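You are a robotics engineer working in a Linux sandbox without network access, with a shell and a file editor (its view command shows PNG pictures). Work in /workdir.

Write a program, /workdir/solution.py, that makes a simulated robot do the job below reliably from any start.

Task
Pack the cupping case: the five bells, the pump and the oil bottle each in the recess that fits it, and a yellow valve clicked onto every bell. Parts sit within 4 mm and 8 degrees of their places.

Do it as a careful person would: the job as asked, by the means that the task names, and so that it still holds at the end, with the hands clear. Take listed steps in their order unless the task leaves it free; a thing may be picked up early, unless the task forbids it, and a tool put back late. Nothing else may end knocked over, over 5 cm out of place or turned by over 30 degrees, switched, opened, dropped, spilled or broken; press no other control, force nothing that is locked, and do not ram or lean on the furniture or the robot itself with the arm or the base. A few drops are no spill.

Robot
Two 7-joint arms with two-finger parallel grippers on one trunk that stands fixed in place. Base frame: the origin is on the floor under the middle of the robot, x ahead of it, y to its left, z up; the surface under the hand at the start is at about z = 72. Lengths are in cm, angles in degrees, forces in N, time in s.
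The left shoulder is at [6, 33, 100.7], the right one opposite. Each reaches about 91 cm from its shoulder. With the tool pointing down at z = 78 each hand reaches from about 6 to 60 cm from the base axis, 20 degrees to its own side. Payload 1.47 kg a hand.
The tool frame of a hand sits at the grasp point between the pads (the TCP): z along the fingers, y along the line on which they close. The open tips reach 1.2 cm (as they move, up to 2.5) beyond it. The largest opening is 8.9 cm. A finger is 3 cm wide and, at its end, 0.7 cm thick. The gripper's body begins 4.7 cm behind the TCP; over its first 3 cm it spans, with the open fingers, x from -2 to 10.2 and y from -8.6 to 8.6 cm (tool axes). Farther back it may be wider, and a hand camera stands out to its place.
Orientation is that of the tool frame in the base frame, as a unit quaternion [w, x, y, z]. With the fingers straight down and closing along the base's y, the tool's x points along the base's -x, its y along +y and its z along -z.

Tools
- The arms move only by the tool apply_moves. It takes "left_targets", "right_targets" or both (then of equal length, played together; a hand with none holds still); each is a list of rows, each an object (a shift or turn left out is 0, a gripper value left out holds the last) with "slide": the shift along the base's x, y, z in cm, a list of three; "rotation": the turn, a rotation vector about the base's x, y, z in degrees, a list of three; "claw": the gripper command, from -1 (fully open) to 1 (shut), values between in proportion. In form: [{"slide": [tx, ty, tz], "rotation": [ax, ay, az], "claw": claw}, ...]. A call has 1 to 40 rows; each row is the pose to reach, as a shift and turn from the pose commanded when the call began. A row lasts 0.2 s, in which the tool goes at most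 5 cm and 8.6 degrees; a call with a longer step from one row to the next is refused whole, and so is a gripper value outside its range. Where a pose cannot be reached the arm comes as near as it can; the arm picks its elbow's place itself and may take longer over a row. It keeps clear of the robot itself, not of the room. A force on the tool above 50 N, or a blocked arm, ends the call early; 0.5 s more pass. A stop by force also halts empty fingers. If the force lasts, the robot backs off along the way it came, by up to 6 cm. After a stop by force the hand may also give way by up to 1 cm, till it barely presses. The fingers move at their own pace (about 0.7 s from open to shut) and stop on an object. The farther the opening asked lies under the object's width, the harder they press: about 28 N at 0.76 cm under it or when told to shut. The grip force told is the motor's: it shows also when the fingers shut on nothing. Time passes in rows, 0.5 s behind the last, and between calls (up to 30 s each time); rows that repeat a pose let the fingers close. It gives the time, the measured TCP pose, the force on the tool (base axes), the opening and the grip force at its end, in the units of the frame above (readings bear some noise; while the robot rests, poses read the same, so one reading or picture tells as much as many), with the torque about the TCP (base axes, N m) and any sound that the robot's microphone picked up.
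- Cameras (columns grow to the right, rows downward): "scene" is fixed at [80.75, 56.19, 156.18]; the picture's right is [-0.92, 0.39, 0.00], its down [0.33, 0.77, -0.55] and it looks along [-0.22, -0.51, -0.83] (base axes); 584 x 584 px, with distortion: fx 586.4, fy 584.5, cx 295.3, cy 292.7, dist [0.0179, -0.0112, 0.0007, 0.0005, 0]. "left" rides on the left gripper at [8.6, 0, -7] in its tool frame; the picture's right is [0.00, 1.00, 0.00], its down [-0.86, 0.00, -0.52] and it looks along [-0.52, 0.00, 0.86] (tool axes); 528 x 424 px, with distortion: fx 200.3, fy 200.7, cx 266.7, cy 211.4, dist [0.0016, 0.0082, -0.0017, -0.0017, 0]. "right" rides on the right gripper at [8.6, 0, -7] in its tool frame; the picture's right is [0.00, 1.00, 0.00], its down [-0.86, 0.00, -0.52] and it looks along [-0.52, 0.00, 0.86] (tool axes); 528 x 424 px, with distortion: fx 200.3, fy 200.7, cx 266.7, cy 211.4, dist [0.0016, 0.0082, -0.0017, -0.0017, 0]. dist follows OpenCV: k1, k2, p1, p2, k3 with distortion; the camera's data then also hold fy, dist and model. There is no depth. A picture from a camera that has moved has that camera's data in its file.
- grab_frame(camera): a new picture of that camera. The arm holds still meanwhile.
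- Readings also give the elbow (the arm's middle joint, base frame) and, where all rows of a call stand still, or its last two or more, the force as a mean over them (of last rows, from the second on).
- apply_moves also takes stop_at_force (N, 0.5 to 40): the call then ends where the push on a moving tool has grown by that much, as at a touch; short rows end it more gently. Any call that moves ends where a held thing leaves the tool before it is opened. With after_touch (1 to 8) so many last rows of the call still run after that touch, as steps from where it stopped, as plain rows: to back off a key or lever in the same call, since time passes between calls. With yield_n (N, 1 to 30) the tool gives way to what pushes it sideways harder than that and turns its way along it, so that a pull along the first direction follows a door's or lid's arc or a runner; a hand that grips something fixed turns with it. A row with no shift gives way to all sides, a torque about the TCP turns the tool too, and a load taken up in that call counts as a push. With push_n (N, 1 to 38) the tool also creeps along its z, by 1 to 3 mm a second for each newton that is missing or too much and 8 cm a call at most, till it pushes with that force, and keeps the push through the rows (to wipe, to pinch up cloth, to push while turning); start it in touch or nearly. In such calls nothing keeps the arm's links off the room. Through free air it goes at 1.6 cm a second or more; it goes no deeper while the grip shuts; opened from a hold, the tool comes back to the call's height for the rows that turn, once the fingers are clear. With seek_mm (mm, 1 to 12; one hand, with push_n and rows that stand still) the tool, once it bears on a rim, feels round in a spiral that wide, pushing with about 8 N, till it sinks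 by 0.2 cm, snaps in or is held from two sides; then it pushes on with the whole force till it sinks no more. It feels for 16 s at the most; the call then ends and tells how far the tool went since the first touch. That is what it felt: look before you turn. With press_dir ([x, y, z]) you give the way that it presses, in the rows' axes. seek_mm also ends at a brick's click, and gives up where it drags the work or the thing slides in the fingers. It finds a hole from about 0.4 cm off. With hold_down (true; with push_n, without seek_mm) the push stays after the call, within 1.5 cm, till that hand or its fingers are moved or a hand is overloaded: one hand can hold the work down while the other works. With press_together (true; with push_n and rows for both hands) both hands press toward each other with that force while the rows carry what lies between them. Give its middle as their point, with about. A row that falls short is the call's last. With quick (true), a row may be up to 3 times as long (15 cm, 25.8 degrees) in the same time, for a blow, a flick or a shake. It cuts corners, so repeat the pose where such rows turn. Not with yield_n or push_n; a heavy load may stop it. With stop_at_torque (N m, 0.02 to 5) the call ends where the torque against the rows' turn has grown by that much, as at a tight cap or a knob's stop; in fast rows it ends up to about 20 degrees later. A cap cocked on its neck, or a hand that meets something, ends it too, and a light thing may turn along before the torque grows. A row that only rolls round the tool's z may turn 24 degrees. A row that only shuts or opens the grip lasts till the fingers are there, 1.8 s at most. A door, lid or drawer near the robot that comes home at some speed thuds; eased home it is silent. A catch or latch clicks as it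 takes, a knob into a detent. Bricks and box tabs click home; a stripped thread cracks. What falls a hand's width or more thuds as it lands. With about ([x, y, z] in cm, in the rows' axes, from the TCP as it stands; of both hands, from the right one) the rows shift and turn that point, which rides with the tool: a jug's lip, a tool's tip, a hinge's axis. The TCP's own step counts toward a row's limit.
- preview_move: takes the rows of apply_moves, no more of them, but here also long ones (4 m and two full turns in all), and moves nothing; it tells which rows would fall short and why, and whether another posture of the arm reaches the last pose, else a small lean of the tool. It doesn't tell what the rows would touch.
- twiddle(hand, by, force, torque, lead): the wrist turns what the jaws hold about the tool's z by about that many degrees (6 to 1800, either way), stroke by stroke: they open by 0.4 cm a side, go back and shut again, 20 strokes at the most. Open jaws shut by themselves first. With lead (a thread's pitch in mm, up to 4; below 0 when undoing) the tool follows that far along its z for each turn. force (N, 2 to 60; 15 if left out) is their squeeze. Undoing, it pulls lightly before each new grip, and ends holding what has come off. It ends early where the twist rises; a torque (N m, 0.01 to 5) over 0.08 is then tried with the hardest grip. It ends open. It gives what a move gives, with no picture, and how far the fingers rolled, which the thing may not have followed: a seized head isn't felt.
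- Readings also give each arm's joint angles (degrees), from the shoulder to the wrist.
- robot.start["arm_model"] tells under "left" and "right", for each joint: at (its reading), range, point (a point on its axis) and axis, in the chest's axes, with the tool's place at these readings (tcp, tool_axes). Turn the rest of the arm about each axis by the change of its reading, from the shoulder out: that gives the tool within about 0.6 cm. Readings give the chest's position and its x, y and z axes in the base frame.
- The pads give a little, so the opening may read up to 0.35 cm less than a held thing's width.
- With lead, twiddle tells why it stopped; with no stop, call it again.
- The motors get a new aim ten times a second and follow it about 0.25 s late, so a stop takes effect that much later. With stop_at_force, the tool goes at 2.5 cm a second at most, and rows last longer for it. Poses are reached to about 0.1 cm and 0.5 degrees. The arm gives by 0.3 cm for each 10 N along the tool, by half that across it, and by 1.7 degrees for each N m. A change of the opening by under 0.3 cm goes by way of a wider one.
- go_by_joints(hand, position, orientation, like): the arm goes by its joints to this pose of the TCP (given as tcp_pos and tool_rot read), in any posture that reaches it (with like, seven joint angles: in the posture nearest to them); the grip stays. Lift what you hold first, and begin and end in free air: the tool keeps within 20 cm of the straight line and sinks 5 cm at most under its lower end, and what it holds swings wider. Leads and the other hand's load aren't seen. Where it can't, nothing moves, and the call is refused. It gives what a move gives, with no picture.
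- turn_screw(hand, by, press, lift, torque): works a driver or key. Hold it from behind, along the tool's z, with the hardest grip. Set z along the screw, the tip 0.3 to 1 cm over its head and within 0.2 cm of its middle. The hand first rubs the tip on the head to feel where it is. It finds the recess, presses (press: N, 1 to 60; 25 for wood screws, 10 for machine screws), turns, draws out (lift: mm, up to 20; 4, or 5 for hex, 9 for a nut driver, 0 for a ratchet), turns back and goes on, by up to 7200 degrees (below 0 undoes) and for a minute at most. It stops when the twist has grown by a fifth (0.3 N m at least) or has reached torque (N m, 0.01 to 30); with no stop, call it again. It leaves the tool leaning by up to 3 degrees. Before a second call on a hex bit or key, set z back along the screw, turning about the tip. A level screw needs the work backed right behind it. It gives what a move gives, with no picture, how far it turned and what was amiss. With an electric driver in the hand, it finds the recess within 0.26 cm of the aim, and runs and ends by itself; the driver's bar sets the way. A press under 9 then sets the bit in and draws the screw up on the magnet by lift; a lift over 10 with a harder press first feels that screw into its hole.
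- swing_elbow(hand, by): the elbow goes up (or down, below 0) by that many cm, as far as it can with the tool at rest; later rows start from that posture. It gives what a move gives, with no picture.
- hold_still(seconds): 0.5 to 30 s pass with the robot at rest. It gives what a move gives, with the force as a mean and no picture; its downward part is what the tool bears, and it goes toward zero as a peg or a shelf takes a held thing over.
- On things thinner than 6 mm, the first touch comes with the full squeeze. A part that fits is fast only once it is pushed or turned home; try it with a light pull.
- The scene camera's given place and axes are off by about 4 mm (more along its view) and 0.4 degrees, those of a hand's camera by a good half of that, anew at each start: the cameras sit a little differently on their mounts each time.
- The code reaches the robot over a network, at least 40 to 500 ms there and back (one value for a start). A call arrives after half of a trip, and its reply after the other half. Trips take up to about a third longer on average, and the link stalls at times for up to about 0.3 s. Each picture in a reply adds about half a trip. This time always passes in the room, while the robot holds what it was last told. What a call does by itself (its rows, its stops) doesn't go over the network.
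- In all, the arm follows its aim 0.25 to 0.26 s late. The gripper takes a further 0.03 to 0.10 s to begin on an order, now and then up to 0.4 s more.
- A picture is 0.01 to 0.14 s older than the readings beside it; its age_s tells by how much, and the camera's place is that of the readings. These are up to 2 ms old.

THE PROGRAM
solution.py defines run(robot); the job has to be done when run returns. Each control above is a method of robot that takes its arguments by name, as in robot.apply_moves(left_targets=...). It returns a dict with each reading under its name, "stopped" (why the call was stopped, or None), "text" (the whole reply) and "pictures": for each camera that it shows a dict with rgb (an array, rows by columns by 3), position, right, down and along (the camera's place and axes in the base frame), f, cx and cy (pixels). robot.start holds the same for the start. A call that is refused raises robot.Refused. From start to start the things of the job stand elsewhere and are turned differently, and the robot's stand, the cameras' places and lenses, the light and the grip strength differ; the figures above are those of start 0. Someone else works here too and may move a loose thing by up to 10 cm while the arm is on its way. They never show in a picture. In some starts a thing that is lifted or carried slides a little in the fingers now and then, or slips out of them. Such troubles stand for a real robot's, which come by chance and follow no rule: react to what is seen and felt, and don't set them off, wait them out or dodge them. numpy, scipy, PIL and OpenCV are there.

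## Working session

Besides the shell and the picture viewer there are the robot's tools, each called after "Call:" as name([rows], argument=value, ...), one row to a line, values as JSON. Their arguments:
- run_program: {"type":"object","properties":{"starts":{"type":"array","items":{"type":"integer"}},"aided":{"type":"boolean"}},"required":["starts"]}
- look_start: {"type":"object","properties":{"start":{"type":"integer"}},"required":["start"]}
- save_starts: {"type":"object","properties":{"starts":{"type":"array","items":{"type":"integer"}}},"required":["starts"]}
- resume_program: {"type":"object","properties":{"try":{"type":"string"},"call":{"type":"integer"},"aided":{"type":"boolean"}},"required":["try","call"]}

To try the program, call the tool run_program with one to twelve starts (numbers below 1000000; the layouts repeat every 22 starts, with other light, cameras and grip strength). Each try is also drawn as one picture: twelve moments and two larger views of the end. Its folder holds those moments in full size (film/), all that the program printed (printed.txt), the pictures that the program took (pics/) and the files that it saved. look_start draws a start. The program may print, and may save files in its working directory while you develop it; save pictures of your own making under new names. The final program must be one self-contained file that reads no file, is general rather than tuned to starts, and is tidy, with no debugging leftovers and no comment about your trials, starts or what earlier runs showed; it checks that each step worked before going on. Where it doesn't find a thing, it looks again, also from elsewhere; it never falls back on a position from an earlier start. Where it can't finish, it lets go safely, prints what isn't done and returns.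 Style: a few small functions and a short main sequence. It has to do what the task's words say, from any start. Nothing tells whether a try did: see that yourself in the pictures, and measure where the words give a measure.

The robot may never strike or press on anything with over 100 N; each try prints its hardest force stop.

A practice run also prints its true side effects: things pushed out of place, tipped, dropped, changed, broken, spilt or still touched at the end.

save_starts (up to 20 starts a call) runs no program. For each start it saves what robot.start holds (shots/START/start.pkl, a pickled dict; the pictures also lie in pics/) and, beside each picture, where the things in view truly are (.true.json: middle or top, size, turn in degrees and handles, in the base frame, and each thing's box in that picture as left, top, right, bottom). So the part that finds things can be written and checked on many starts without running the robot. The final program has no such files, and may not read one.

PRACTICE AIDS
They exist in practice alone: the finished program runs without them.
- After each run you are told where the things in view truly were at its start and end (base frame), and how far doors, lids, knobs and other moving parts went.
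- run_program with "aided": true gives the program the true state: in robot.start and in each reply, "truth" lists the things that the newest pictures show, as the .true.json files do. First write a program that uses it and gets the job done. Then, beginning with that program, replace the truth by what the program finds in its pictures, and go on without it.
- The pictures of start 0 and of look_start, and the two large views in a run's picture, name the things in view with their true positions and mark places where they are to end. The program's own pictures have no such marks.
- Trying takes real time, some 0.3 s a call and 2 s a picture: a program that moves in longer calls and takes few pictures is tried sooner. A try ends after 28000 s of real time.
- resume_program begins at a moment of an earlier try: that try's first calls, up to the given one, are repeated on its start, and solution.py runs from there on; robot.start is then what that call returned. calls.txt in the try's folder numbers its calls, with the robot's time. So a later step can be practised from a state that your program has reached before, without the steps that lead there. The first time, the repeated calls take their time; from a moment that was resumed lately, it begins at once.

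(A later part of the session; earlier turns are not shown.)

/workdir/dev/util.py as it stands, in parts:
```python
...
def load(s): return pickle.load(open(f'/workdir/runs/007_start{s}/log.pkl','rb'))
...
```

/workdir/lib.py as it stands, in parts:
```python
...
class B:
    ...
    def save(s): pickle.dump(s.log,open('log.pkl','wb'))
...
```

Call:
run_program(starts=[446,456,458,441,444,443,447,451,455,459,461], aided=false)

```text
start 446: the program ran to its end; ended at 1071 s after 514 calls; force stops 0; side effects: none; picture: runs/022_start446/film.png
truly, at the start (base frame, cm): largest cupping bell middle [48.7, -29.7, 76.1], turned 119.0 degrees; large cupping bell middle [52.1, 22.7, 76.1], turned 158.0 degrees; medium cupping bell middle [72.0, 17.6, 76.1], turned 167.0 degrees; small cupping bell middle [48.4, -9.5, 76.1], turned 179.0 degrees; smallest cupping bell middle [85.6, -26.6, 73.4], turned -91.0 degrees; cupping pump middle [43.8, 10.4, 73.9], turned 15.0 degrees; mugwort oil bottle middle [54.5, 15.8, 76.1], turned -77.0 degrees; cupping valve middle [63.7, -25.7, 74.1], turned -134.0 degrees; cupping valve middle [55.1, -25.0, 74.1], turned 96.0 degrees; cupping valve middle [64.9, -31.7, 74.1], turned -66.0 degrees; cupping valve middle [61.1, -35.6, 73.0], turned 167.0 degrees; cupping valve middle [40.3, -3.1, 73.2], turned 11.0 degrees; green t-shirt middle [58.9, -46.0, 74.6]; cupping work board middle [63.5, -4.0, 72.4], turned -90.0 degrees; cupping case middle [67.5, -4.0, 74.2], turned -90.0 degrees
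truly, at the end (base frame, cm): largest cupping bell middle [71.8, 4.9, 77.3], turned 150.0 degrees; large cupping bell middle [72.3, -4.4, 77.3], turned 133.0 degrees; medium cupping bell middle [72.4, -13.3, 77.3], turned 150.0 degrees; small cupping bell middle [64.5, 6.0, 77.3], turned -178.0 degrees; smallest cupping bell middle [65.3, -0.9, 77.3], turned -30.0 degrees; cupping pump middle [60.4, -4.5, 75.3], turned -90.0 degrees; mugwort oil bottle middle [65.7, -14.0, 77.3], turned -91.0 degrees; cupping valve middle [72.4, -13.3, 80.7], turned -127.0 degrees; cupping valve middle [72.3, -4.4, 80.7], turned 132.0 degrees; cupping valve middle [64.5, 6.0, 80.6], turned -46.0 degrees; cupping valve middle [65.3, -0.9, 80.6], turned -133.0 degrees; cupping valve middle [71.9, 4.9, 80.7], turned 29.0 degrees; yellow t-shirt middle [59.6, 40.4, 75.0]; green t-shirt middle [59.0, -45.7, 74.3]
truly, parts that move: flat batteries drawer slides from 0 (shut) to 90 (open) mm: 0 at the start, 0 to 0 on the way, 0 at the end; spare pegs drawer slides from 0 (shut) to 90 (open) mm: 0 at the start, 0 to 0 on the way, 0 at the end; rubber bands drawer slides from 0 (shut) to 90 (open) mm: 0 at the start, 0 to 0 on the way, 0 at the end; odds and ends drawer slides from 0 (shut) to 90 (open) mm: 0 at the start, 0 to 0 on the way, 0 at the end
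Looking again: the fingers did not close on the valve.
Looking again: the valve does not lie in the hand as it should.
The case is packed.

start 456: the program ran to its end; ended at 740 s after 363 calls; force stops 0; side effects: none; picture: runs/022_start456/film.png
truly, at the start (base frame, cm): largest cupping bell middle [57.8, -21.9, 76.1], turned 178.0 degrees; large cupping bell middle [52.1, 6.9, 76.1], turned -98.0 degrees; medium cupping bell middle [78.3, 32.1, 76.1], turned 83.0 degrees; small cupping bell middle [68.5, -20.9, 76.1], turned -93.0 degrees; smallest cupping bell middle [75.8, -20.5, 76.1], turned -172.0 degrees; cupping pump middle [39.5, 25.7, 73.2], turned -73.0 degrees; mugwort oil bottle middle [64.3, 23.8, 76.1], turned 69.0 degrees; cupping valve middle [44.8, -15.7, 72.9], turned -85.0 degrees; cupping valve middle [42.4, 15.1, 73.2], turned -17.0 degrees; cupping valve middle [59.4, 28.0, 74.1], turned 58.0 degrees; cupping valve middle [45.2, 9.4, 73.2], turned 128.0 degrees; cupping valve middle [41.5, -9.0, 73.2], turned -17.0 degrees; cupping work board middle [63.5, 6.0, 72.4], turned -90.0 degrees; cupping case middle [67.5, 6.0, 74.2], turned -90.0 degrees
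truly, at the end (base frame, cm): largest cupping bell middle [71.8, 14.9, 77.3], turned -136.0 degrees; large cupping bell middle [72.3, 5.4, 77.3], turned -124.0 degrees; medium cupping bell middle [72.3, -3.5, 77.3], turned 51.0 degrees; small cupping bell middle [64.6, 16.0, 77.3], turned -65.0 degrees; smallest cupping bell middle [65.4, 9.0, 77.3], turned -144.0 degrees; cupping pump middle [60.4, 5.5, 75.3], turned -90.0 degrees; mugwort oil bottle middle [65.7, -3.9, 77.3], turned 90.0 degrees; cupping valve middle [65.4, 9.0, 80.6], turned -95.0 degrees; cupping valve middle [72.3, -3.5, 80.7], turned -47.0 degrees; cupping valve middle [64.6, 16.0, 80.6], turned 44.0 degrees; cupping valve middle [72.3, 5.4, 80.7], turned 94.0 degrees; cupping valve middle [71.8, 14.9, 80.7], turned 10.0 degrees; green t-shirt middle [58.9, -36.0, 74.6]; yellow t-shirt middle [59.6, 50.4, 75.0]
The case is packed.

start 458: the program ran to its end; ended at 1014 s after 491 calls; force stops 0; side effects: none; picture: runs/022_start458/film.png
truly, at the start (base frame, cm): largest cupping bell middle [66.0, -24.9, 76.1], turned -133.0 degrees; large cupping bell middle [56.9, 23.2, 76.1], turned -118.0 degrees; medium cupping bell middle [78.9, 22.9, 76.1], turned 166.0 degrees; small cupping bell middle [40.8, -3.9, 73.8], turned 55.0 degrees; smallest cupping bell middle [47.3, -17.9, 76.1], turned -154.0 degrees; cupping pump middle [47.6, 14.8, 74.1], turned -89.0 degrees; mugwort oil bottle middle [76.1, 16.6, 76.1], turned -154.0 degrees; cupping valve middle [36.2, -4.2, 73.2], turned 1.0 degrees; cupping valve middle [66.7, -35.5, 72.9], turned -146.0 degrees; cupping valve middle [43.5, -7.4, 72.9], turned 87.0 degrees; cupping valve middle [83.4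, 4.3, 72.9], turned 96.0 degrees; cupping valve middle [39.0, -12.6, 73.2], turned 97.0 degrees; green t-shirt middle [58.9, -46.0, 74.6]; folded child's t-shirt middle [84.0, -49.0, 75.1], turned -89.0 degrees; folded child's t-shirt middle [85.0, -48.6, 73.0], turned -91.0 degrees; cupping case middle [67.5, -4.0, 74.2], turned -90.0 degrees
truly, at the end (base frame, cm): largest cupping bell middle [71.8, 4.9, 77.3], turned -117.0 degrees; large cupping bell middle [72.3, -4.6, 77.3], turned -147.0 degrees; medium cupping bell middle [72.4, -13.5, 77.3], turned -162.0 degrees; small cupping bell middle [64.6, 5.8, 77.3], turned 3.0 degrees; smallest cupping bell middle [65.4, -1.0, 77.3], turned -135.0 degrees; cupping pump middle [60.4, -4.4, 75.3], turned -90.0 degrees; mugwort oil bottle middle [65.7, -13.9, 77.3], turned 90.0 degrees; cupping valve middle [65.4, -1.0, 80.6], turned 20.0 degrees; cupping valve middle [64.6, 5.8, 80.6], turned -177.0 degrees; cupping valve middle [72.4, -13.5, 80.7], turned 137.0 degrees; cupping valve middle [72.4, -4.6, 80.7], turned 177.0 degrees; cupping valve middle [71.8, 4.9, 80.7], turned 113.0 degrees; yellow t-shirt middle [59.6, 40.4, 75.0]; green t-shirt middle [59.0, -45.7, 74.3]
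truly, parts that move: flat batteries drawer slides from 0 (shut) to 90 (open) mm: 0 at the start, 0 to 0 on the way, 0 at the end; spare pegs drawer slides from 0 (shut) to 90 (open) mm: 0 at the start, 0 to 0 on the way, 0 at the end; rubber bands drawer slides from 0 (shut) to 90 (open) mm: 0 at the start, 0 to 0 on the way, 0 at the end; odds and ends drawer slides from 0 (shut) to 90 (open) mm: 0 at the start, 0 to 0 on the way, 0 at the end
The case is packed.

start 441: the program ran to its end; ended at 820 s after 364 calls; force stops 0; side effects: none; picture: runs/022_start441/film.png
truly, at the start (base frame, cm): largest cupping bell middle [64.2, -15.5, 76.1], turned -9.0 degrees; large cupping bell middle [83.2, 34.0, 75.6], turned -89.0 degrees; medium cupping bell middle [73.9, 46.6, 74.2], turned 22.0 degrees; small cupping bell middle [53.5, -12.1, 76.1], turned -13.0 degrees; smallest cupping bell middle [42.1, -5.1, 73.4], turned -88.0 degrees; cupping pump middle [41.7, 27.2, 73.7], turned 18.0 degrees; mugwort oil bottle middle [41.8, 2.2, 73.3], turned -44.0 degrees; cupping valve middle [41.7, 14.6, 73.2], turned -17.0 degrees; cupping valve middle [50.2, 6.3, 74.1], turned 85.0 degrees; cupping valve middle [47.2, -13.6, 74.1], turned -64.0 degrees; cupping valve middle [44.5, 19.8, 72.9], turned -87.0 degrees; cupping valve middle [61.6, -6.7, 74.1], turned 117.0 degrees; green t-shirt middle [58.9, -31.0, 74.6]; cupping work board middle [63.5, 11.0, 72.4], turned -90.0 degrees; cupping case middle [67.5, 11.0, 74.2], turned -90.0 degrees
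truly, at the end (base frame, cm): largest cupping bell middle [71.8, 20.0, 77.3], turned 20.0 degrees; large cupping bell middle [72.4, 10.4, 77.3], turned -109.0 degrees; medium cupping bell middle [72.3, 1.5, 77.3], turned -34.0 degrees; small cupping bell middle [64.5, 20.9, 77.3], turned 23.0 degrees; smallest cupping bell middle [65.2, 14.0, 77.3], turned 135.0 degrees; cupping pump middle [60.3, 10.6, 75.4], turned -90.0 degrees; mugwort oil bottle middle [65.6, 1.0, 77.3], turned 90.0 degrees; cupping valve middle [71.8, 20.0, 80.7], turned -35.0 degrees; cupping valve middle [72.3, 1.5, 80.7], turned 90.0 degrees; cupping valve middle [72.4, 10.4, 80.7], turned -33.0 degrees; cupping valve middle [65.2, 13.9, 80.6], turned -123.0 degrees; cupping valve middle [64.5, 20.9, 80.6], turned 156.0 degrees; green t-shirt middle [58.9, -31.0, 74.6]; yellow t-shirt middle [59.6, 55.4, 75.0]
truly, parts that move: spare pegs drawer slides from 0 (shut) to 90 (open) mm: 0 at the start, 0 to 0 on the way, 0 at the end; rubber bands drawer slides from 0 (shut) to 90 (open) mm: 0 at the start, 0 to 0 on the way, 0 at the end; odds and ends drawer slides from 0 (shut) to 90 (open) mm: 0 at the start, 0 to 0 on the way, 0 at the end
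The case is packed.

start 444: the program ran to its end; ended at 804 s after 433 calls; force stops 0; side effects: none; picture: runs/022_start444/film.png
truly, at the start (base frame, cm): largest cupping bell middle [82.0, -24.0, 75.8], turned -146.0 degrees; large cupping bell middle [58.5, 23.8, 76.1], turned -176.0 degrees; medium cupping bell middle [69.0, 18.1, 76.1], turned 104.0 degrees; small cupping bell middle [37.6, -3.6, 75.2], turned 14.0 degrees; smallest cupping bell middle [51.0, -18.1, 76.1], turned -136.0 degrees; cupping pump middle [79.6, 22.0, 74.1], turned 76.0 degrees; mugwort oil bottle middle [50.5, 12.3, 76.1], turned -7.0 degrees; cupping valve middle [58.5, -24.3, 74.1], turned 80.0 degrees; cupping valve middle [55.0, -36.0, 72.9], turned 37.0 degrees; cupping valve middle [68.6, -28.7, 74.1], turned -83.0 degrees; cupping valve middle [54.3, 4.3, 74.1], turned -179.0 degrees; cupping valve middle [41.6, 6.1, 73.2], turned 56.0 degrees; green t-shirt middle [58.9, -46.0, 74.6]; cupping work board middle [63.5, -4.0, 72.4], turned -90.0 degrees; cupping case middle [67.5, -4.0, 74.2], turned -90.0 degrees; yellow t-shirt middle [59.6, 40.4, 75.0]
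truly, at the end (base frame, cm): largest cupping bell middle [71.7, 5.1, 77.3], turned -116.0 degrees; large cupping bell middle [72.4, -4.5, 77.3], turned 140.0 degrees; medium cupping bell middle [72.4, -13.5, 77.3], turned 86.0 degrees; small cupping bell middle [64.6, 5.9, 77.3], turned 32.0 degrees; smallest cupping bell middle [65.3, -1.1, 77.3], turned -130.0 degrees; cupping pump middle [60.4, -4.4, 75.3], turned -90.0 degrees; mugwort oil bottle middle [65.8, -14.1, 77.3], turned -90.0 degrees; cupping valve middle [72.4, -13.5, 80.7], turned 80.0 degrees; cupping valve middle [65.3, -1.1, 80.6], turned 103.0 degrees; cupping valve middle [72.4, -4.5, 80.7], turned -53.0 degrees; cupping valve middle [64.6, 5.9, 80.6], turned 161.0 degrees; cupping valve middle [71.7, 5.1, 80.7], turned 72.0 degrees; yellow t-shirt middle [59.6, 40.4, 75.0]; green t-shirt middle [58.9, -46.0, 74.6]
truly, parts that move: flat batteries drawer slides from 0 (shut) to 90 (open) mm: 0 at the start, 0 to 0 on the way, 0 at the end; spare pegs drawer slides from 0 (shut) to 90 (open) mm: 0 at the start, 0 to 0 on the way, 0 at the end; rubber bands drawer slides from 0 (shut) to 90 (open) mm: 0 at the start, 0 to 0 on the way, 0 at the end; odds and ends drawer slides from 0 (shut) to 90 (open) mm: 0 at the start, 0 to 0 on the way, 0 at the end
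Looking again: the 4.4 cm bell is not where it was.
The case is packed.

start 443: the program ran to its end; ended at 908 s after 446 calls; force stops 0; side effects: none; picture: runs/022_start443/film.png
truly, at the start (base frame, cm): largest cupping bell middle [67.3, -19.2, 76.1], turned 53.0 degrees; large cupping bell middle [68.9, 24.0, 76.1], turned -90.0 degrees; medium cupping bell middle [83.2, 18.1, 75.2], turned -43.0 degrees; small cupping bell middle [34.3, 1.0, 75.2], turned -126.0 degrees; smallest cupping bell middle [58.6, -18.2, 76.1], turned 57.0 degrees; cupping pump middle [42.6, 25.5, 73.8], turned 14.0 degrees; mugwort oil bottle middle [62.0, 28.1, 76.1], turned 29.0 degrees; cupping valve middle [42.8, -5.3, 73.2], turned 67.0 degrees; cupping valve middle [49.3, -21.1, 74.1], turned 58.0 degrees; cupping valve middle [40.4, 15.6, 73.2], turned 85.0 degrees; cupping valve middle [72.0, -31.3, 72.9], turned 31.0 degrees; cupping valve middle [83.6, -13.9, 72.9], turned -27.0 degrees; green t-shirt middle [58.9, -41.0, 74.6]; cupping work board middle [63.5, 1.0, 72.4], turned -90.0 degrees; yellow t-shirt middle [59.6, 45.4, 75.0]; cupping case middle [67.5, 1.0, 74.2], turned -90.0 degrees
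truly, at the end (base frame, cm): largest cupping bell middle [71.7, 10.0, 77.3], turned 51.0 degrees; large cupping bell middle [72.3, 0.5, 77.3], turned -118.0 degrees; medium cupping bell middle [72.2, -8.5, 77.3], turned -66.0 degrees; small cupping bell middle [64.6, 11.1, 77.3], turned -91.0 degrees; smallest cupping bell middle [65.4, 3.9, 77.3], turned 83.0 degrees; cupping pump middle [60.4, 0.5, 75.3], turned -90.0 degrees; mugwort oil bottle middle [65.8, -9.0, 77.3], turned 90.0 degrees; cupping valve middle [71.7, 10.0, 80.7], turned 100.0 degrees; cupping valve middle [72.2, -8.5, 80.7], turned 81.0 degrees; cupping valve middle [72.3, 0.5, 80.7], turned 53.0 degrees; cupping valve middle [64.6, 11.1, 80.6], turned 58.0 degrees; cupping valve middle [65.4, 4.0, 80.6], turned -168.0 degrees; green t-shirt middle [58.9, -41.0, 74.6]; yellow t-shirt middle [59.6, 45.4, 75.0]
truly, parts that move: spare pegs drawer slides from 0 (shut) to 90 (open) mm: 0 at the start, 0 to 0 on the way, 0 at the end; rubber bands drawer slides from 0 (shut) to 90 (open) mm: 0 at the start, 0 to 0 on the way, 0 at the end; flat batteries drawer slides from 0 (shut) to 90 (open) mm: 0 at the start, 0 to 0 on the way, 0 at the end; odds and ends drawer slides from 0 (shut) to 90 (open) mm: 0 at the start, 0 to 0 on the way, 0 at the end
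Looking again: the valve is not where it was.
The case is packed.

start 447: the program ran to its end; ended at 685 s after 374 calls; force stops 0; side effects: none; picture: runs/022_start447/film.png
truly, at the start (base frame, cm): largest cupping bell middle [43.2, -14.0, 75.6], turned 4.0 degrees; large cupping bell middle [49.7, 30.5, 76.1], turned 175.0 degrees; medium cupping bell middle [56.8, 31.0, 76.1], turned 163.0 degrees; small cupping bell middle [50.5, -5.6, 76.1], turned -97.0 degrees; smallest cupping bell middle [70.8, -13.9, 76.1], turned 9.0 degrees; cupping pump middle [38.4, 4.3, 73.2], turned -12.0 degrees; mugwort oil bottle middle [79.3, 34.3, 76.1], turned 5.0 degrees; cupping valve middle [70.1, 26.9, 74.1], turned 21.0 degrees; cupping valve middle [70.8, -18.7, 74.1], turned -29.0 degrees; cupping valve middle [42.0, -3.0, 73.2], turned 155.0 degrees; cupping valve middle [47.2, 22.9, 74.1], turned 72.0 degrees; cupping valve middle [53.9, 1.5, 74.1], turned -32.0 degrees; cupping work board middle [63.5, 6.0, 72.4], turned -90.0 degrees; cupping case middle [67.5, 6.0, 74.2], turned -90.0 degrees; green t-shirt middle [58.9, -36.0, 74.6]; yellow t-shirt middle [59.6, 50.4, 75.0]
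truly, at the end (base frame, cm): largest cupping bell middle [71.8, 15.0, 77.3], turned 16.0 degrees; large cupping bell middle [72.4, 5.3, 77.3], turned 116.0 degrees; medium cupping bell middle [72.5, -3.5, 77.3], turned 119.0 degrees; small cupping bell middle [64.6, 16.0, 77.3], turned -77.0 degrees; smallest cupping bell middle [65.4, 8.9, 77.3], turned 7.0 degrees; cupping pump middle [60.4, 5.4, 75.3], turned -89.0 degrees; mugwort oil bottle middle [65.7, -4.1, 77.3], turned -90.0 degrees; cupping valve middle [65.4, 8.9, 80.6], turned 5.0 degrees; cupping valve middle [72.5, -3.5, 80.7], turned -15.0 degrees; cupping valve middle [72.4, 5.3, 80.7], turned 170.0 degrees; cupping valve middle [71.8, 14.9, 80.7], turned 40.0 degrees; cupping valve middle [64.6, 16.0, 80.6], turned -26.0 degrees; green t-shirt middle [58.9, -36.0, 74.6]; yellow t-shirt middle [59.6, 50.4, 75.0]
truly, parts that move: flat batteries drawer slides from 0 (shut) to 90 (open) mm: 0 at the start, 0 to 0 on the way, 0 at the end; spare pegs drawer slides from 0 (shut) to 90 (open) mm: 0 at the start, 0 to 0 on the way, 0 at the end
The case is packed.

start 451: the program ran to its end; ended at 795 s after 431 calls; force stops 0; side effects: none; picture: runs/022_start451/film.png
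truly, at the start (base frame, cm): largest cupping bell middle [74.7, -20.6, 76.1], turned 84.0 degrees; large cupping bell middle [84.1, 33.1, 75.2], turned -130.0 degrees; medium cupping bell middle [67.8, 24.4, 76.1], turned 25.0 degrees; small cupping bell middle [50.0, -1.0, 76.1], turned -47.0 degrees; smallest cupping bell middle [90.4, -19.1, 75.2], turned -149.0 degrees; cupping pump middle [50.7, 23.1, 74.1], turned 91.0 degrees; mugwort oil bottle middle [60.6, 31.5, 75.2], turned 9.0 degrees; cupping valve middle [47.0, -20.2, 74.1], turned 32.0 degrees; cupping valve middle [38.8, -3.5, 73.2], turned 9.0 degrees; cupping valve middle [48.5, 7.6, 74.1], turned 114.0 degrees; cupping valve middle [37.1, 16.6, 73.2], turned -124.0 degrees; cupping valve middle [85.4, -14.3, 73.2], turned 22.0 degrees; green t-shirt middle [58.9, -41.0, 74.6]; cupping work board middle [63.5, 1.0, 72.4], turned -90.0 degrees; cupping case middle [67.5, 1.0, 74.2], turned -90.0 degrees; yellow t-shirt middle [59.6, 45.4, 75.0]
truly, at the end (base frame, cm): largest cupping bell middle [71.8, 9.9, 77.3], turned 94.0 degrees; large cupping bell middle [72.4, 0.5, 77.3], turned -166.0 degrees; medium cupping bell middle [72.4, -8.5, 77.3], turned -3.0 degrees; small cupping bell middle [64.6, 10.9, 77.3], turned -30.0 degrees; smallest cupping bell middle [65.4, 3.9, 77.3], turned -123.0 degrees; cupping pump middle [60.4, 0.6, 75.3], turned -90.0 degrees; mugwort oil bottle middle [65.8, -9.1, 77.3], turned -89.0 degrees; cupping valve middle [72.4, 0.5, 80.7], turned 55.0 degrees; cupping valve middle [72.4, -8.5, 80.7], turned -13.0 degrees; cupping valve middle [65.4, 3.9, 80.6], turned 116.0 degrees; cupping valve middle [71.8, 9.9, 80.7], turned -135.0 degrees; cupping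 valve middle [64.6, 10.9, 80.6], turned 129.0 degrees; green t-shirt middle [58.9, -41.0, 74.6]; yellow t-shirt middle [59.6, 45.4, 75.0]
truly, parts that move: flat batteries drawer slides from 0 (shut) to 90 (open) mm: 0 at the start, 0 to 0 on the way, 0 at the end; spare pegs drawer slides from 0 (shut) to 90 (open) mm: 0 at the start, 0 to 0 on the way, 0 at the end; rubber bands drawer slides from 0 (shut) to 90 (open) mm: 0 at the start, 0 to 0 on the way, 0 at the end; odds and ends drawer slides from 0 (shut) to 90 (open) mm: 0 at the start, 0 to 0 on the way, 0 at the end
Looking again: the fingers did not close on the valve.
The case is packed.

start 455: the program ran to its end; ended at 747 s after 415 calls; force stops 0; side effects: none; picture: runs/022_start455/film.png
truly, at the start (base frame, cm): largest cupping bell middle [84.5, 1.9, 75.2], turned 117.0 degrees; large cupping bell middle [59.9, 28.8, 76.1], turned -114.0 degrees; medium cupping bell middle [86.6, 13.3, 75.2], turned -33.0 degrees; small cupping bell middle [41.1, -5.1, 73.8], turned 86.0 degrees; smallest cupping bell middle [54.8, -16.0, 76.1], turned 92.0 degrees; cupping pump middle [43.0, 24.1, 73.8], turned -39.0 degrees; mugwort oil bottle middle [41.9, 7.2, 73.0], turned -94.0 degrees; cupping valve middle [68.9, 31.1, 74.1], turned 156.0 degrees; cupping valve middle [72.7, 32.2, 74.1], turned 101.0 degrees; cupping valve middle [43.0, -17.4, 73.2], turned 106.0 degrees; cupping valve middle [53.4, 10.5, 74.1], turned -44.0 degrees; cupping valve middle [40.1, 2.2, 73.2], turned 68.0 degrees; green t-shirt middle [58.9, -36.0, 74.6]; cupping work board middle [63.5, 6.0, 72.4], turned -90.0 degrees; cupping case middle [67.5, 6.0, 74.2], turned -90.0 degrees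; yellow t-shirt middle [59.6, 50.4, 75.0]
truly, at the end (base frame, cm): largest cupping bell middle [71.8, 14.9, 77.3], turned 106.0 degrees; large cupping bell middle [72.4, 5.5, 77.3], turned -135.0 degrees; medium cupping bell middle [72.4, -3.6, 77.3], turned -161.0 degrees; small cupping bell middle [64.6, 16.0, 77.3], turned -45.0 degrees; smallest cupping bell middle [65.4, 9.0, 77.3], turned 120.0 degrees; cupping pump middle [60.3, 5.4, 75.3], turned -90.0 degrees; mugwort oil bottle middle [65.8, -4.0, 77.3], turned 90.0 degrees; cupping valve middle [64.6, 16.0, 80.6], turned 140.0 degrees; cupping valve middle [72.4, -3.6, 80.7], turned 70.0 degrees; cupping valve middle [72.4, 5.5, 80.7], turned 146.0 degrees; cupping valve middle [65.4, 9.0, 80.6], turned -58.0 degrees; cupping valve middle [71.8, 14.9, 80.7], turned 94.0 degrees; green t-shirt middle [58.9, -36.0, 74.6]; yellow t-shirt middle [59.6, 50.4, 75.0]
truly, parts that move: flat batteries drawer slides from 0 (shut) to 90 (open) mm: 0 at the start, 0 to 0 on the way, 0 at the end; spare pegs drawer slides from 0 (shut) to 90 (open) mm: 0 at the start, 0 to 0 on the way, 0 at the end; rubber bands drawer slides from 0 (shut) to 90 (open) mm: 0 at the start, 0 to 0 on the way, 0 at the end; odds and ends drawer slides from 0 (shut) to 90 (open) mm: 0 at the start, 0 to 0 on the way, 0 at the end
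The case is packed.

start 459: the program ran to its end; ended at 841 s after 433 calls; force stops 0; side effects: none; picture: runs/022_start459/film.png
truly, at the start (base frame, cm): largest cupping bell middle [88.6, 8.0, 75.2], turned -97.0 degrees; large cupping bell middle [49.5, 30.4, 76.1], turned 46.0 degrees; medium cupping bell middle [73.3, 33.2, 76.1], turned 134.0 degrees; small cupping bell middle [52.2, -18.9, 76.1], turned -165.0 degrees; smallest cupping bell middle [85.0, -11.6, 73.4], turned -91.0 degrees; cupping pump middle [43.8, 19.5, 73.9], turned 171.0 degrees; mugwort oil bottle middle [58.0, 24.5, 76.1], turned -53.0 degrees; cupping valve middle [47.0, -21.7, 74.1], turned -121.0 degrees; cupping valve middle [44.8, -13.8, 72.9], turned 86.0 degrees; cupping valve middle [64.9, -15.0, 74.1], turned -75.0 degrees; cupping valve middle [40.6, 6.7, 73.2], turned -128.0 degrees; cupping valve middle [57.4, -17.5, 74.1], turned 96.0 degrees; green t-shirt middle [58.9, -36.0, 74.6]; cupping work board middle [63.5, 6.0, 72.4], turned -90.0 degrees; yellow t-shirt middle [59.6, 50.4, 75.0]; cupping case middle [67.5, 6.0, 74.2], turned -90.0 degrees
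truly, at the end (base frame, cm): largest cupping bell middle [71.8, 15.0, 77.3], turned -69.0 degrees; large cupping bell middle [72.5, 5.5, 77.3], turned 33.0 degrees; medium cupping bell middle [72.4, -3.5, 77.3], turned 102.0 degrees; small cupping bell middle [64.5, 15.9, 77.3], turned -127.0 degrees; smallest cupping bell middle [65.5, 9.0, 77.3], turned -150.0 degrees; cupping pump middle [60.4, 5.5, 75.4], turned -90.0 degrees; mugwort oil bottle middle [65.8, -4.0, 77.3], turned -90.0 degrees; cupping valve middle [71.8, 15.0, 80.7], turned -77.0 degrees; cupping valve middle [65.5, 9.0, 80.6], turned -118.0 degrees; cupping valve middle [64.5, 15.9, 80.6], turned -48.0 degrees; cupping valve middle [72.5, 5.5, 80.7], turned -128.0 degrees; cupping valve middle [72.4, -3.5, 80.6], turned 108.0 degrees; green t-shirt middle [58.9, -36.0, 74.6]; yellow t-shirt middle [59.6, 50.4, 75.0]
truly, parts that move: flat batteries drawer slides from 0 (shut) to 90 (open) mm: 0 at the start, 0 to 0 on the way, 0 at the end; spare pegs drawer slides from 0 (shut) to 90 (open) mm: 0 at the start, 0 to 0 on the way, 0 at the end; rubber bands drawer slides from 0 (shut) to 90 (open) mm: 0 at the start, 0 to 0 on the way, 0 at the end; odds and ends drawer slides from 0 (shut) to 90 (open) mm: 0 at the start, 0 to 0 on the way, 0 at the end
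The case is packed.

start 461: the program ran to its end; ended at 823 s after 431 calls; force stops 0; side effects: none; picture: runs/022_start461/film.png
truly, at the start (base frame, cm): largest cupping bell middle [86.8, 3.7, 75.2], turned -2.0 degrees; large cupping bell middle [61.2, 35.8, 76.1], turned -122.0 degrees; medium cupping bell middle [77.7, 31.4, 76.1], turned -72.0 degrees; small cupping bell middle [43.6, -1.4, 75.2], turned 15.0 degrees; smallest cupping bell middle [51.1, -10.3, 76.1], turned -46.0 degrees; cupping pump middle [49.4, 32.9, 74.1], turned -101.0 degrees; mugwort oil bottle middle [50.7, 22.2, 76.1], turned 158.0 degrees; cupping valve middle [84.4, 18.8, 73.2], turned -99.0 degrees; cupping valve middle [47.1, 4.6, 74.1], turned -52.0 degrees; cupping valve middle [41.1, 12.3, 73.2], turned -123.0 degrees; cupping valve middle [60.3, -16.4, 74.1], turned -77.0 degrees; cupping valve middle [65.1, -19.3, 73.2], turned -129.0 degrees; cupping work board middle [63.5, 11.0, 72.4], turned -90.0 degrees; green t-shirt middle [58.9, -31.0, 74.6]; cupping case middle [67.5, 11.0, 74.2], turned -90.0 degrees
truly, at the end (base frame, cm): largest cupping bell middle [71.8, 20.0, 77.3], turned -17.0 degrees; large cupping bell middle [72.4, 10.6, 77.3], turned -134.0 degrees; medium cupping bell middle [72.3, 1.6, 77.3], turned -106.0 degrees; small cupping bell middle [64.6, 21.0, 77.3], turned 44.0 degrees; smallest cupping bell middle [65.3, 14.0, 77.3], turned -17.0 degrees; cupping pump middle [60.3, 10.6, 75.3], turned -90.0 degrees; mugwort oil bottle middle [65.7, 1.0, 77.3], turned 90.0 degrees; cupping valve middle [65.3, 14.0, 80.6], turned -37.0 degrees; cupping valve middle [71.8, 20.0, 80.7], turned -30.0 degrees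; cupping valve middle [72.3, 1.6, 80.6], turned -137.0 degrees; cupping valve middle [72.4, 10.6, 80.7], turned -57.0 degrees; cupping valve middle [64.6, 21.0, 80.6], turned 9.0 degrees; green t-shirt middle [59.0, -30.8, 74.4]; yellow t-shirt middle [59.6, 55.4, 75.0]
truly, parts that move: flat batteries drawer slides from 0 (shut) to 90 (open) mm: 0 at the start, 0 to 0 on the way, 0 at the end; spare pegs drawer slides from 0 (shut) to 90 (open) mm: 0 at the start, 0 to 0 on the way, 0 at the end; rubber bands drawer slides from 0 (shut) to 90 (open) mm: 0 at the start, 0 to 0 on the way, 0 at the end; odds and ends drawer slides from 0 (shut) to 90 (open) mm: 0 at the start, 0 to 0 on the way, 0 at the end
Looking again: stopped in row 2 (left hand): the held thing left the tool; the commanded pose is now the measured one.
The case is packed.
```

```bash
cd /workdir; cat > dev/seq.py <<'E'
import sys,glob,json,os
from PIL import Image,ImageDraw
run=sys.argv[1]; fs=sorted(glob.glob(f'/workdir/runs/{run}/pics/*.json'))
if len(sys.argv)==2: print(' '.join('%s%s(%.0f,%.0f,%.0f)'%(os.path.basename(f)[:3],os.path.basename(f)[4],*json.load(open(f))['position']) for f in fs[15:]))
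else:
    ns=list(map(int,sys.argv[2:])); out=Image.new('RGB',(396*4,318*(-(-len(ns)//4))))
    for k,n in enumerate(ns):
        im=Image.open(glob.glob(f'/workdir/runs/{run}/pics/{n:03d}_*.png')[0]).convert('RGB').resize((396,318),Image.LANCZOS); ImageDraw.Draw(im).text((4,4),f'#{n}',fill='white'); out.paste(im,(k%4*396,k//4*318))
    out.save('/workdir/v/seq.png')
E
python dev/seq.py 022_start446; echo; python dev/seq.py 022_start451
```

```text
041r(47,-3,102) 049l(51,-34,93) 060l(73,4,95) 073l(75,3,94) 081r(55,28,93) 091r(75,-3,95) 103r(78,-1,94) 109l(75,17,94) 119l(72,-13,96) 128l(74,-15,95) 134r(54,-7,93) 144r(67,7,95) 153r(70,9,94) 159r(87,-26,93) 169r(42,-16,94) 178r(42,-13,91) 186r(42,-4,86) 196r(57,-3,95) 206r(60,-2,95) 211l(50,14,90) 221l(60,-9,91) 232l(60,-12,91) 247r(60,17,93) 256r(68,-14,95) 265r(71,-14,95) 269r(67,-34,96) 282l(49,17,103) 284l(75,22,102) 286l(77,-1,102) 288l(68,-0,96) 291l(65,-12,96) 293l(45,-8,101) 296r(53,-34,102) 298r(73,-31,102) 300r(76,-8,100) 302r(63,5,98) 305r(67,-9,98) 307r(49,-8,103) 314l(45,-8,91) 323l(75,3,98) 333l(78,2,98) 337r(62,-24,91) 346r(75,-2,98) 357r(78,-1,97) 361r(70,-25,91) 371r(76,-12,98) 383r(79,-12,98) 387r(80,-28,91) 398r(68,8,98) 407r(70,10,97) 412r(60,-42,93) 425r(61,-42,93) 435r(45,2,92) 437r(44,1,96) 449l(51,19,101) 451l(76,23,101) 453l(76,-2,102) 455l(66,2,98) 459l(59,-13,98) 461l(49,-4,103) 464r(50,-34,104) 466r(75,-31,103) 468r(77,-3,101) 470r(64,4,97) 472r(67,-7,96) 474r(46,-2,103) 479r(61,-40,95) 487r(61,-40,95) 493r(61,-40,94) 503r(45,3,92) 512r(47,5,89) 517r(50,8,83) 526r(60,-4,98) 537r(63,-3,98) 542l(50,21,104) 544l(72,19,103) 546l(78,-2,101) 548l(69,2,96) 550l(64,-7,97) 552l(48,-5,103) 555r(51,-33,102) 558r(75,-26,103) 560r(75,-9,100) 562r(64,6,95) 564r(65,-10,99) 566r(46,2,101)

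041r(47,2,102) 047r(87,-14,94) 059r(39,6,95) 069r(39,8,92) 078r(78,-20,94) 088r(72,10,96) 100r(75,12,95) 106l(88,34,93) 116l(73,0,96) 129l(76,-1,95) 135l(72,24,94) 145l(73,-9,96) 156l(76,-10,95) 162l(55,-4,93) 171l(67,10,95) 181l(70,9,94) 187r(90,-19,94) 197r(62,2,96) 206r(64,4,95) 211l(50,33,89) 220l(51,16,91) 230l(60,5,93) 241l(60,8,93) 257l(60,36,94) 267l(67,-9,96) 279l(70,-9,95) 284r(38,19,93) 297l(50,23,103) 299l(75,30,103) 301l(78,9,101) 303l(67,6,98) 306l(60,-8,97) 308l(45,-1,102) 314r(52,-27,104) 316r(74,-25,103) 318r(79,-1,100) 320r(60,7,95) 323r(65,-5,98) 326r(45,-1,102) 330l(48,8,92) 340l(74,9,98) 350l(77,8,98) 355l(50,-25,92) 364l(75,-1,98) 375l(77,-2,98) 379r(44,0,91) 389r(76,-8,97) 399r(79,-7,97) 403l(44,1,91) 413l(69,10,97) 422l(72,9,97) 426l(53,5,92) 436l(68,3,98) 447l(70,1,98) 450l(52,27,105) 452l(72,24,101) 454l(75,6,102) 456l(67,5,96) 458l(62,-3,97) 461l(47,2,101) 466r(51,-23,103) 468r(72,-21,100) 470r(79,2,100) 472r(58,9,96) 475r(67,-3,97) 477r(48,1,103)
```

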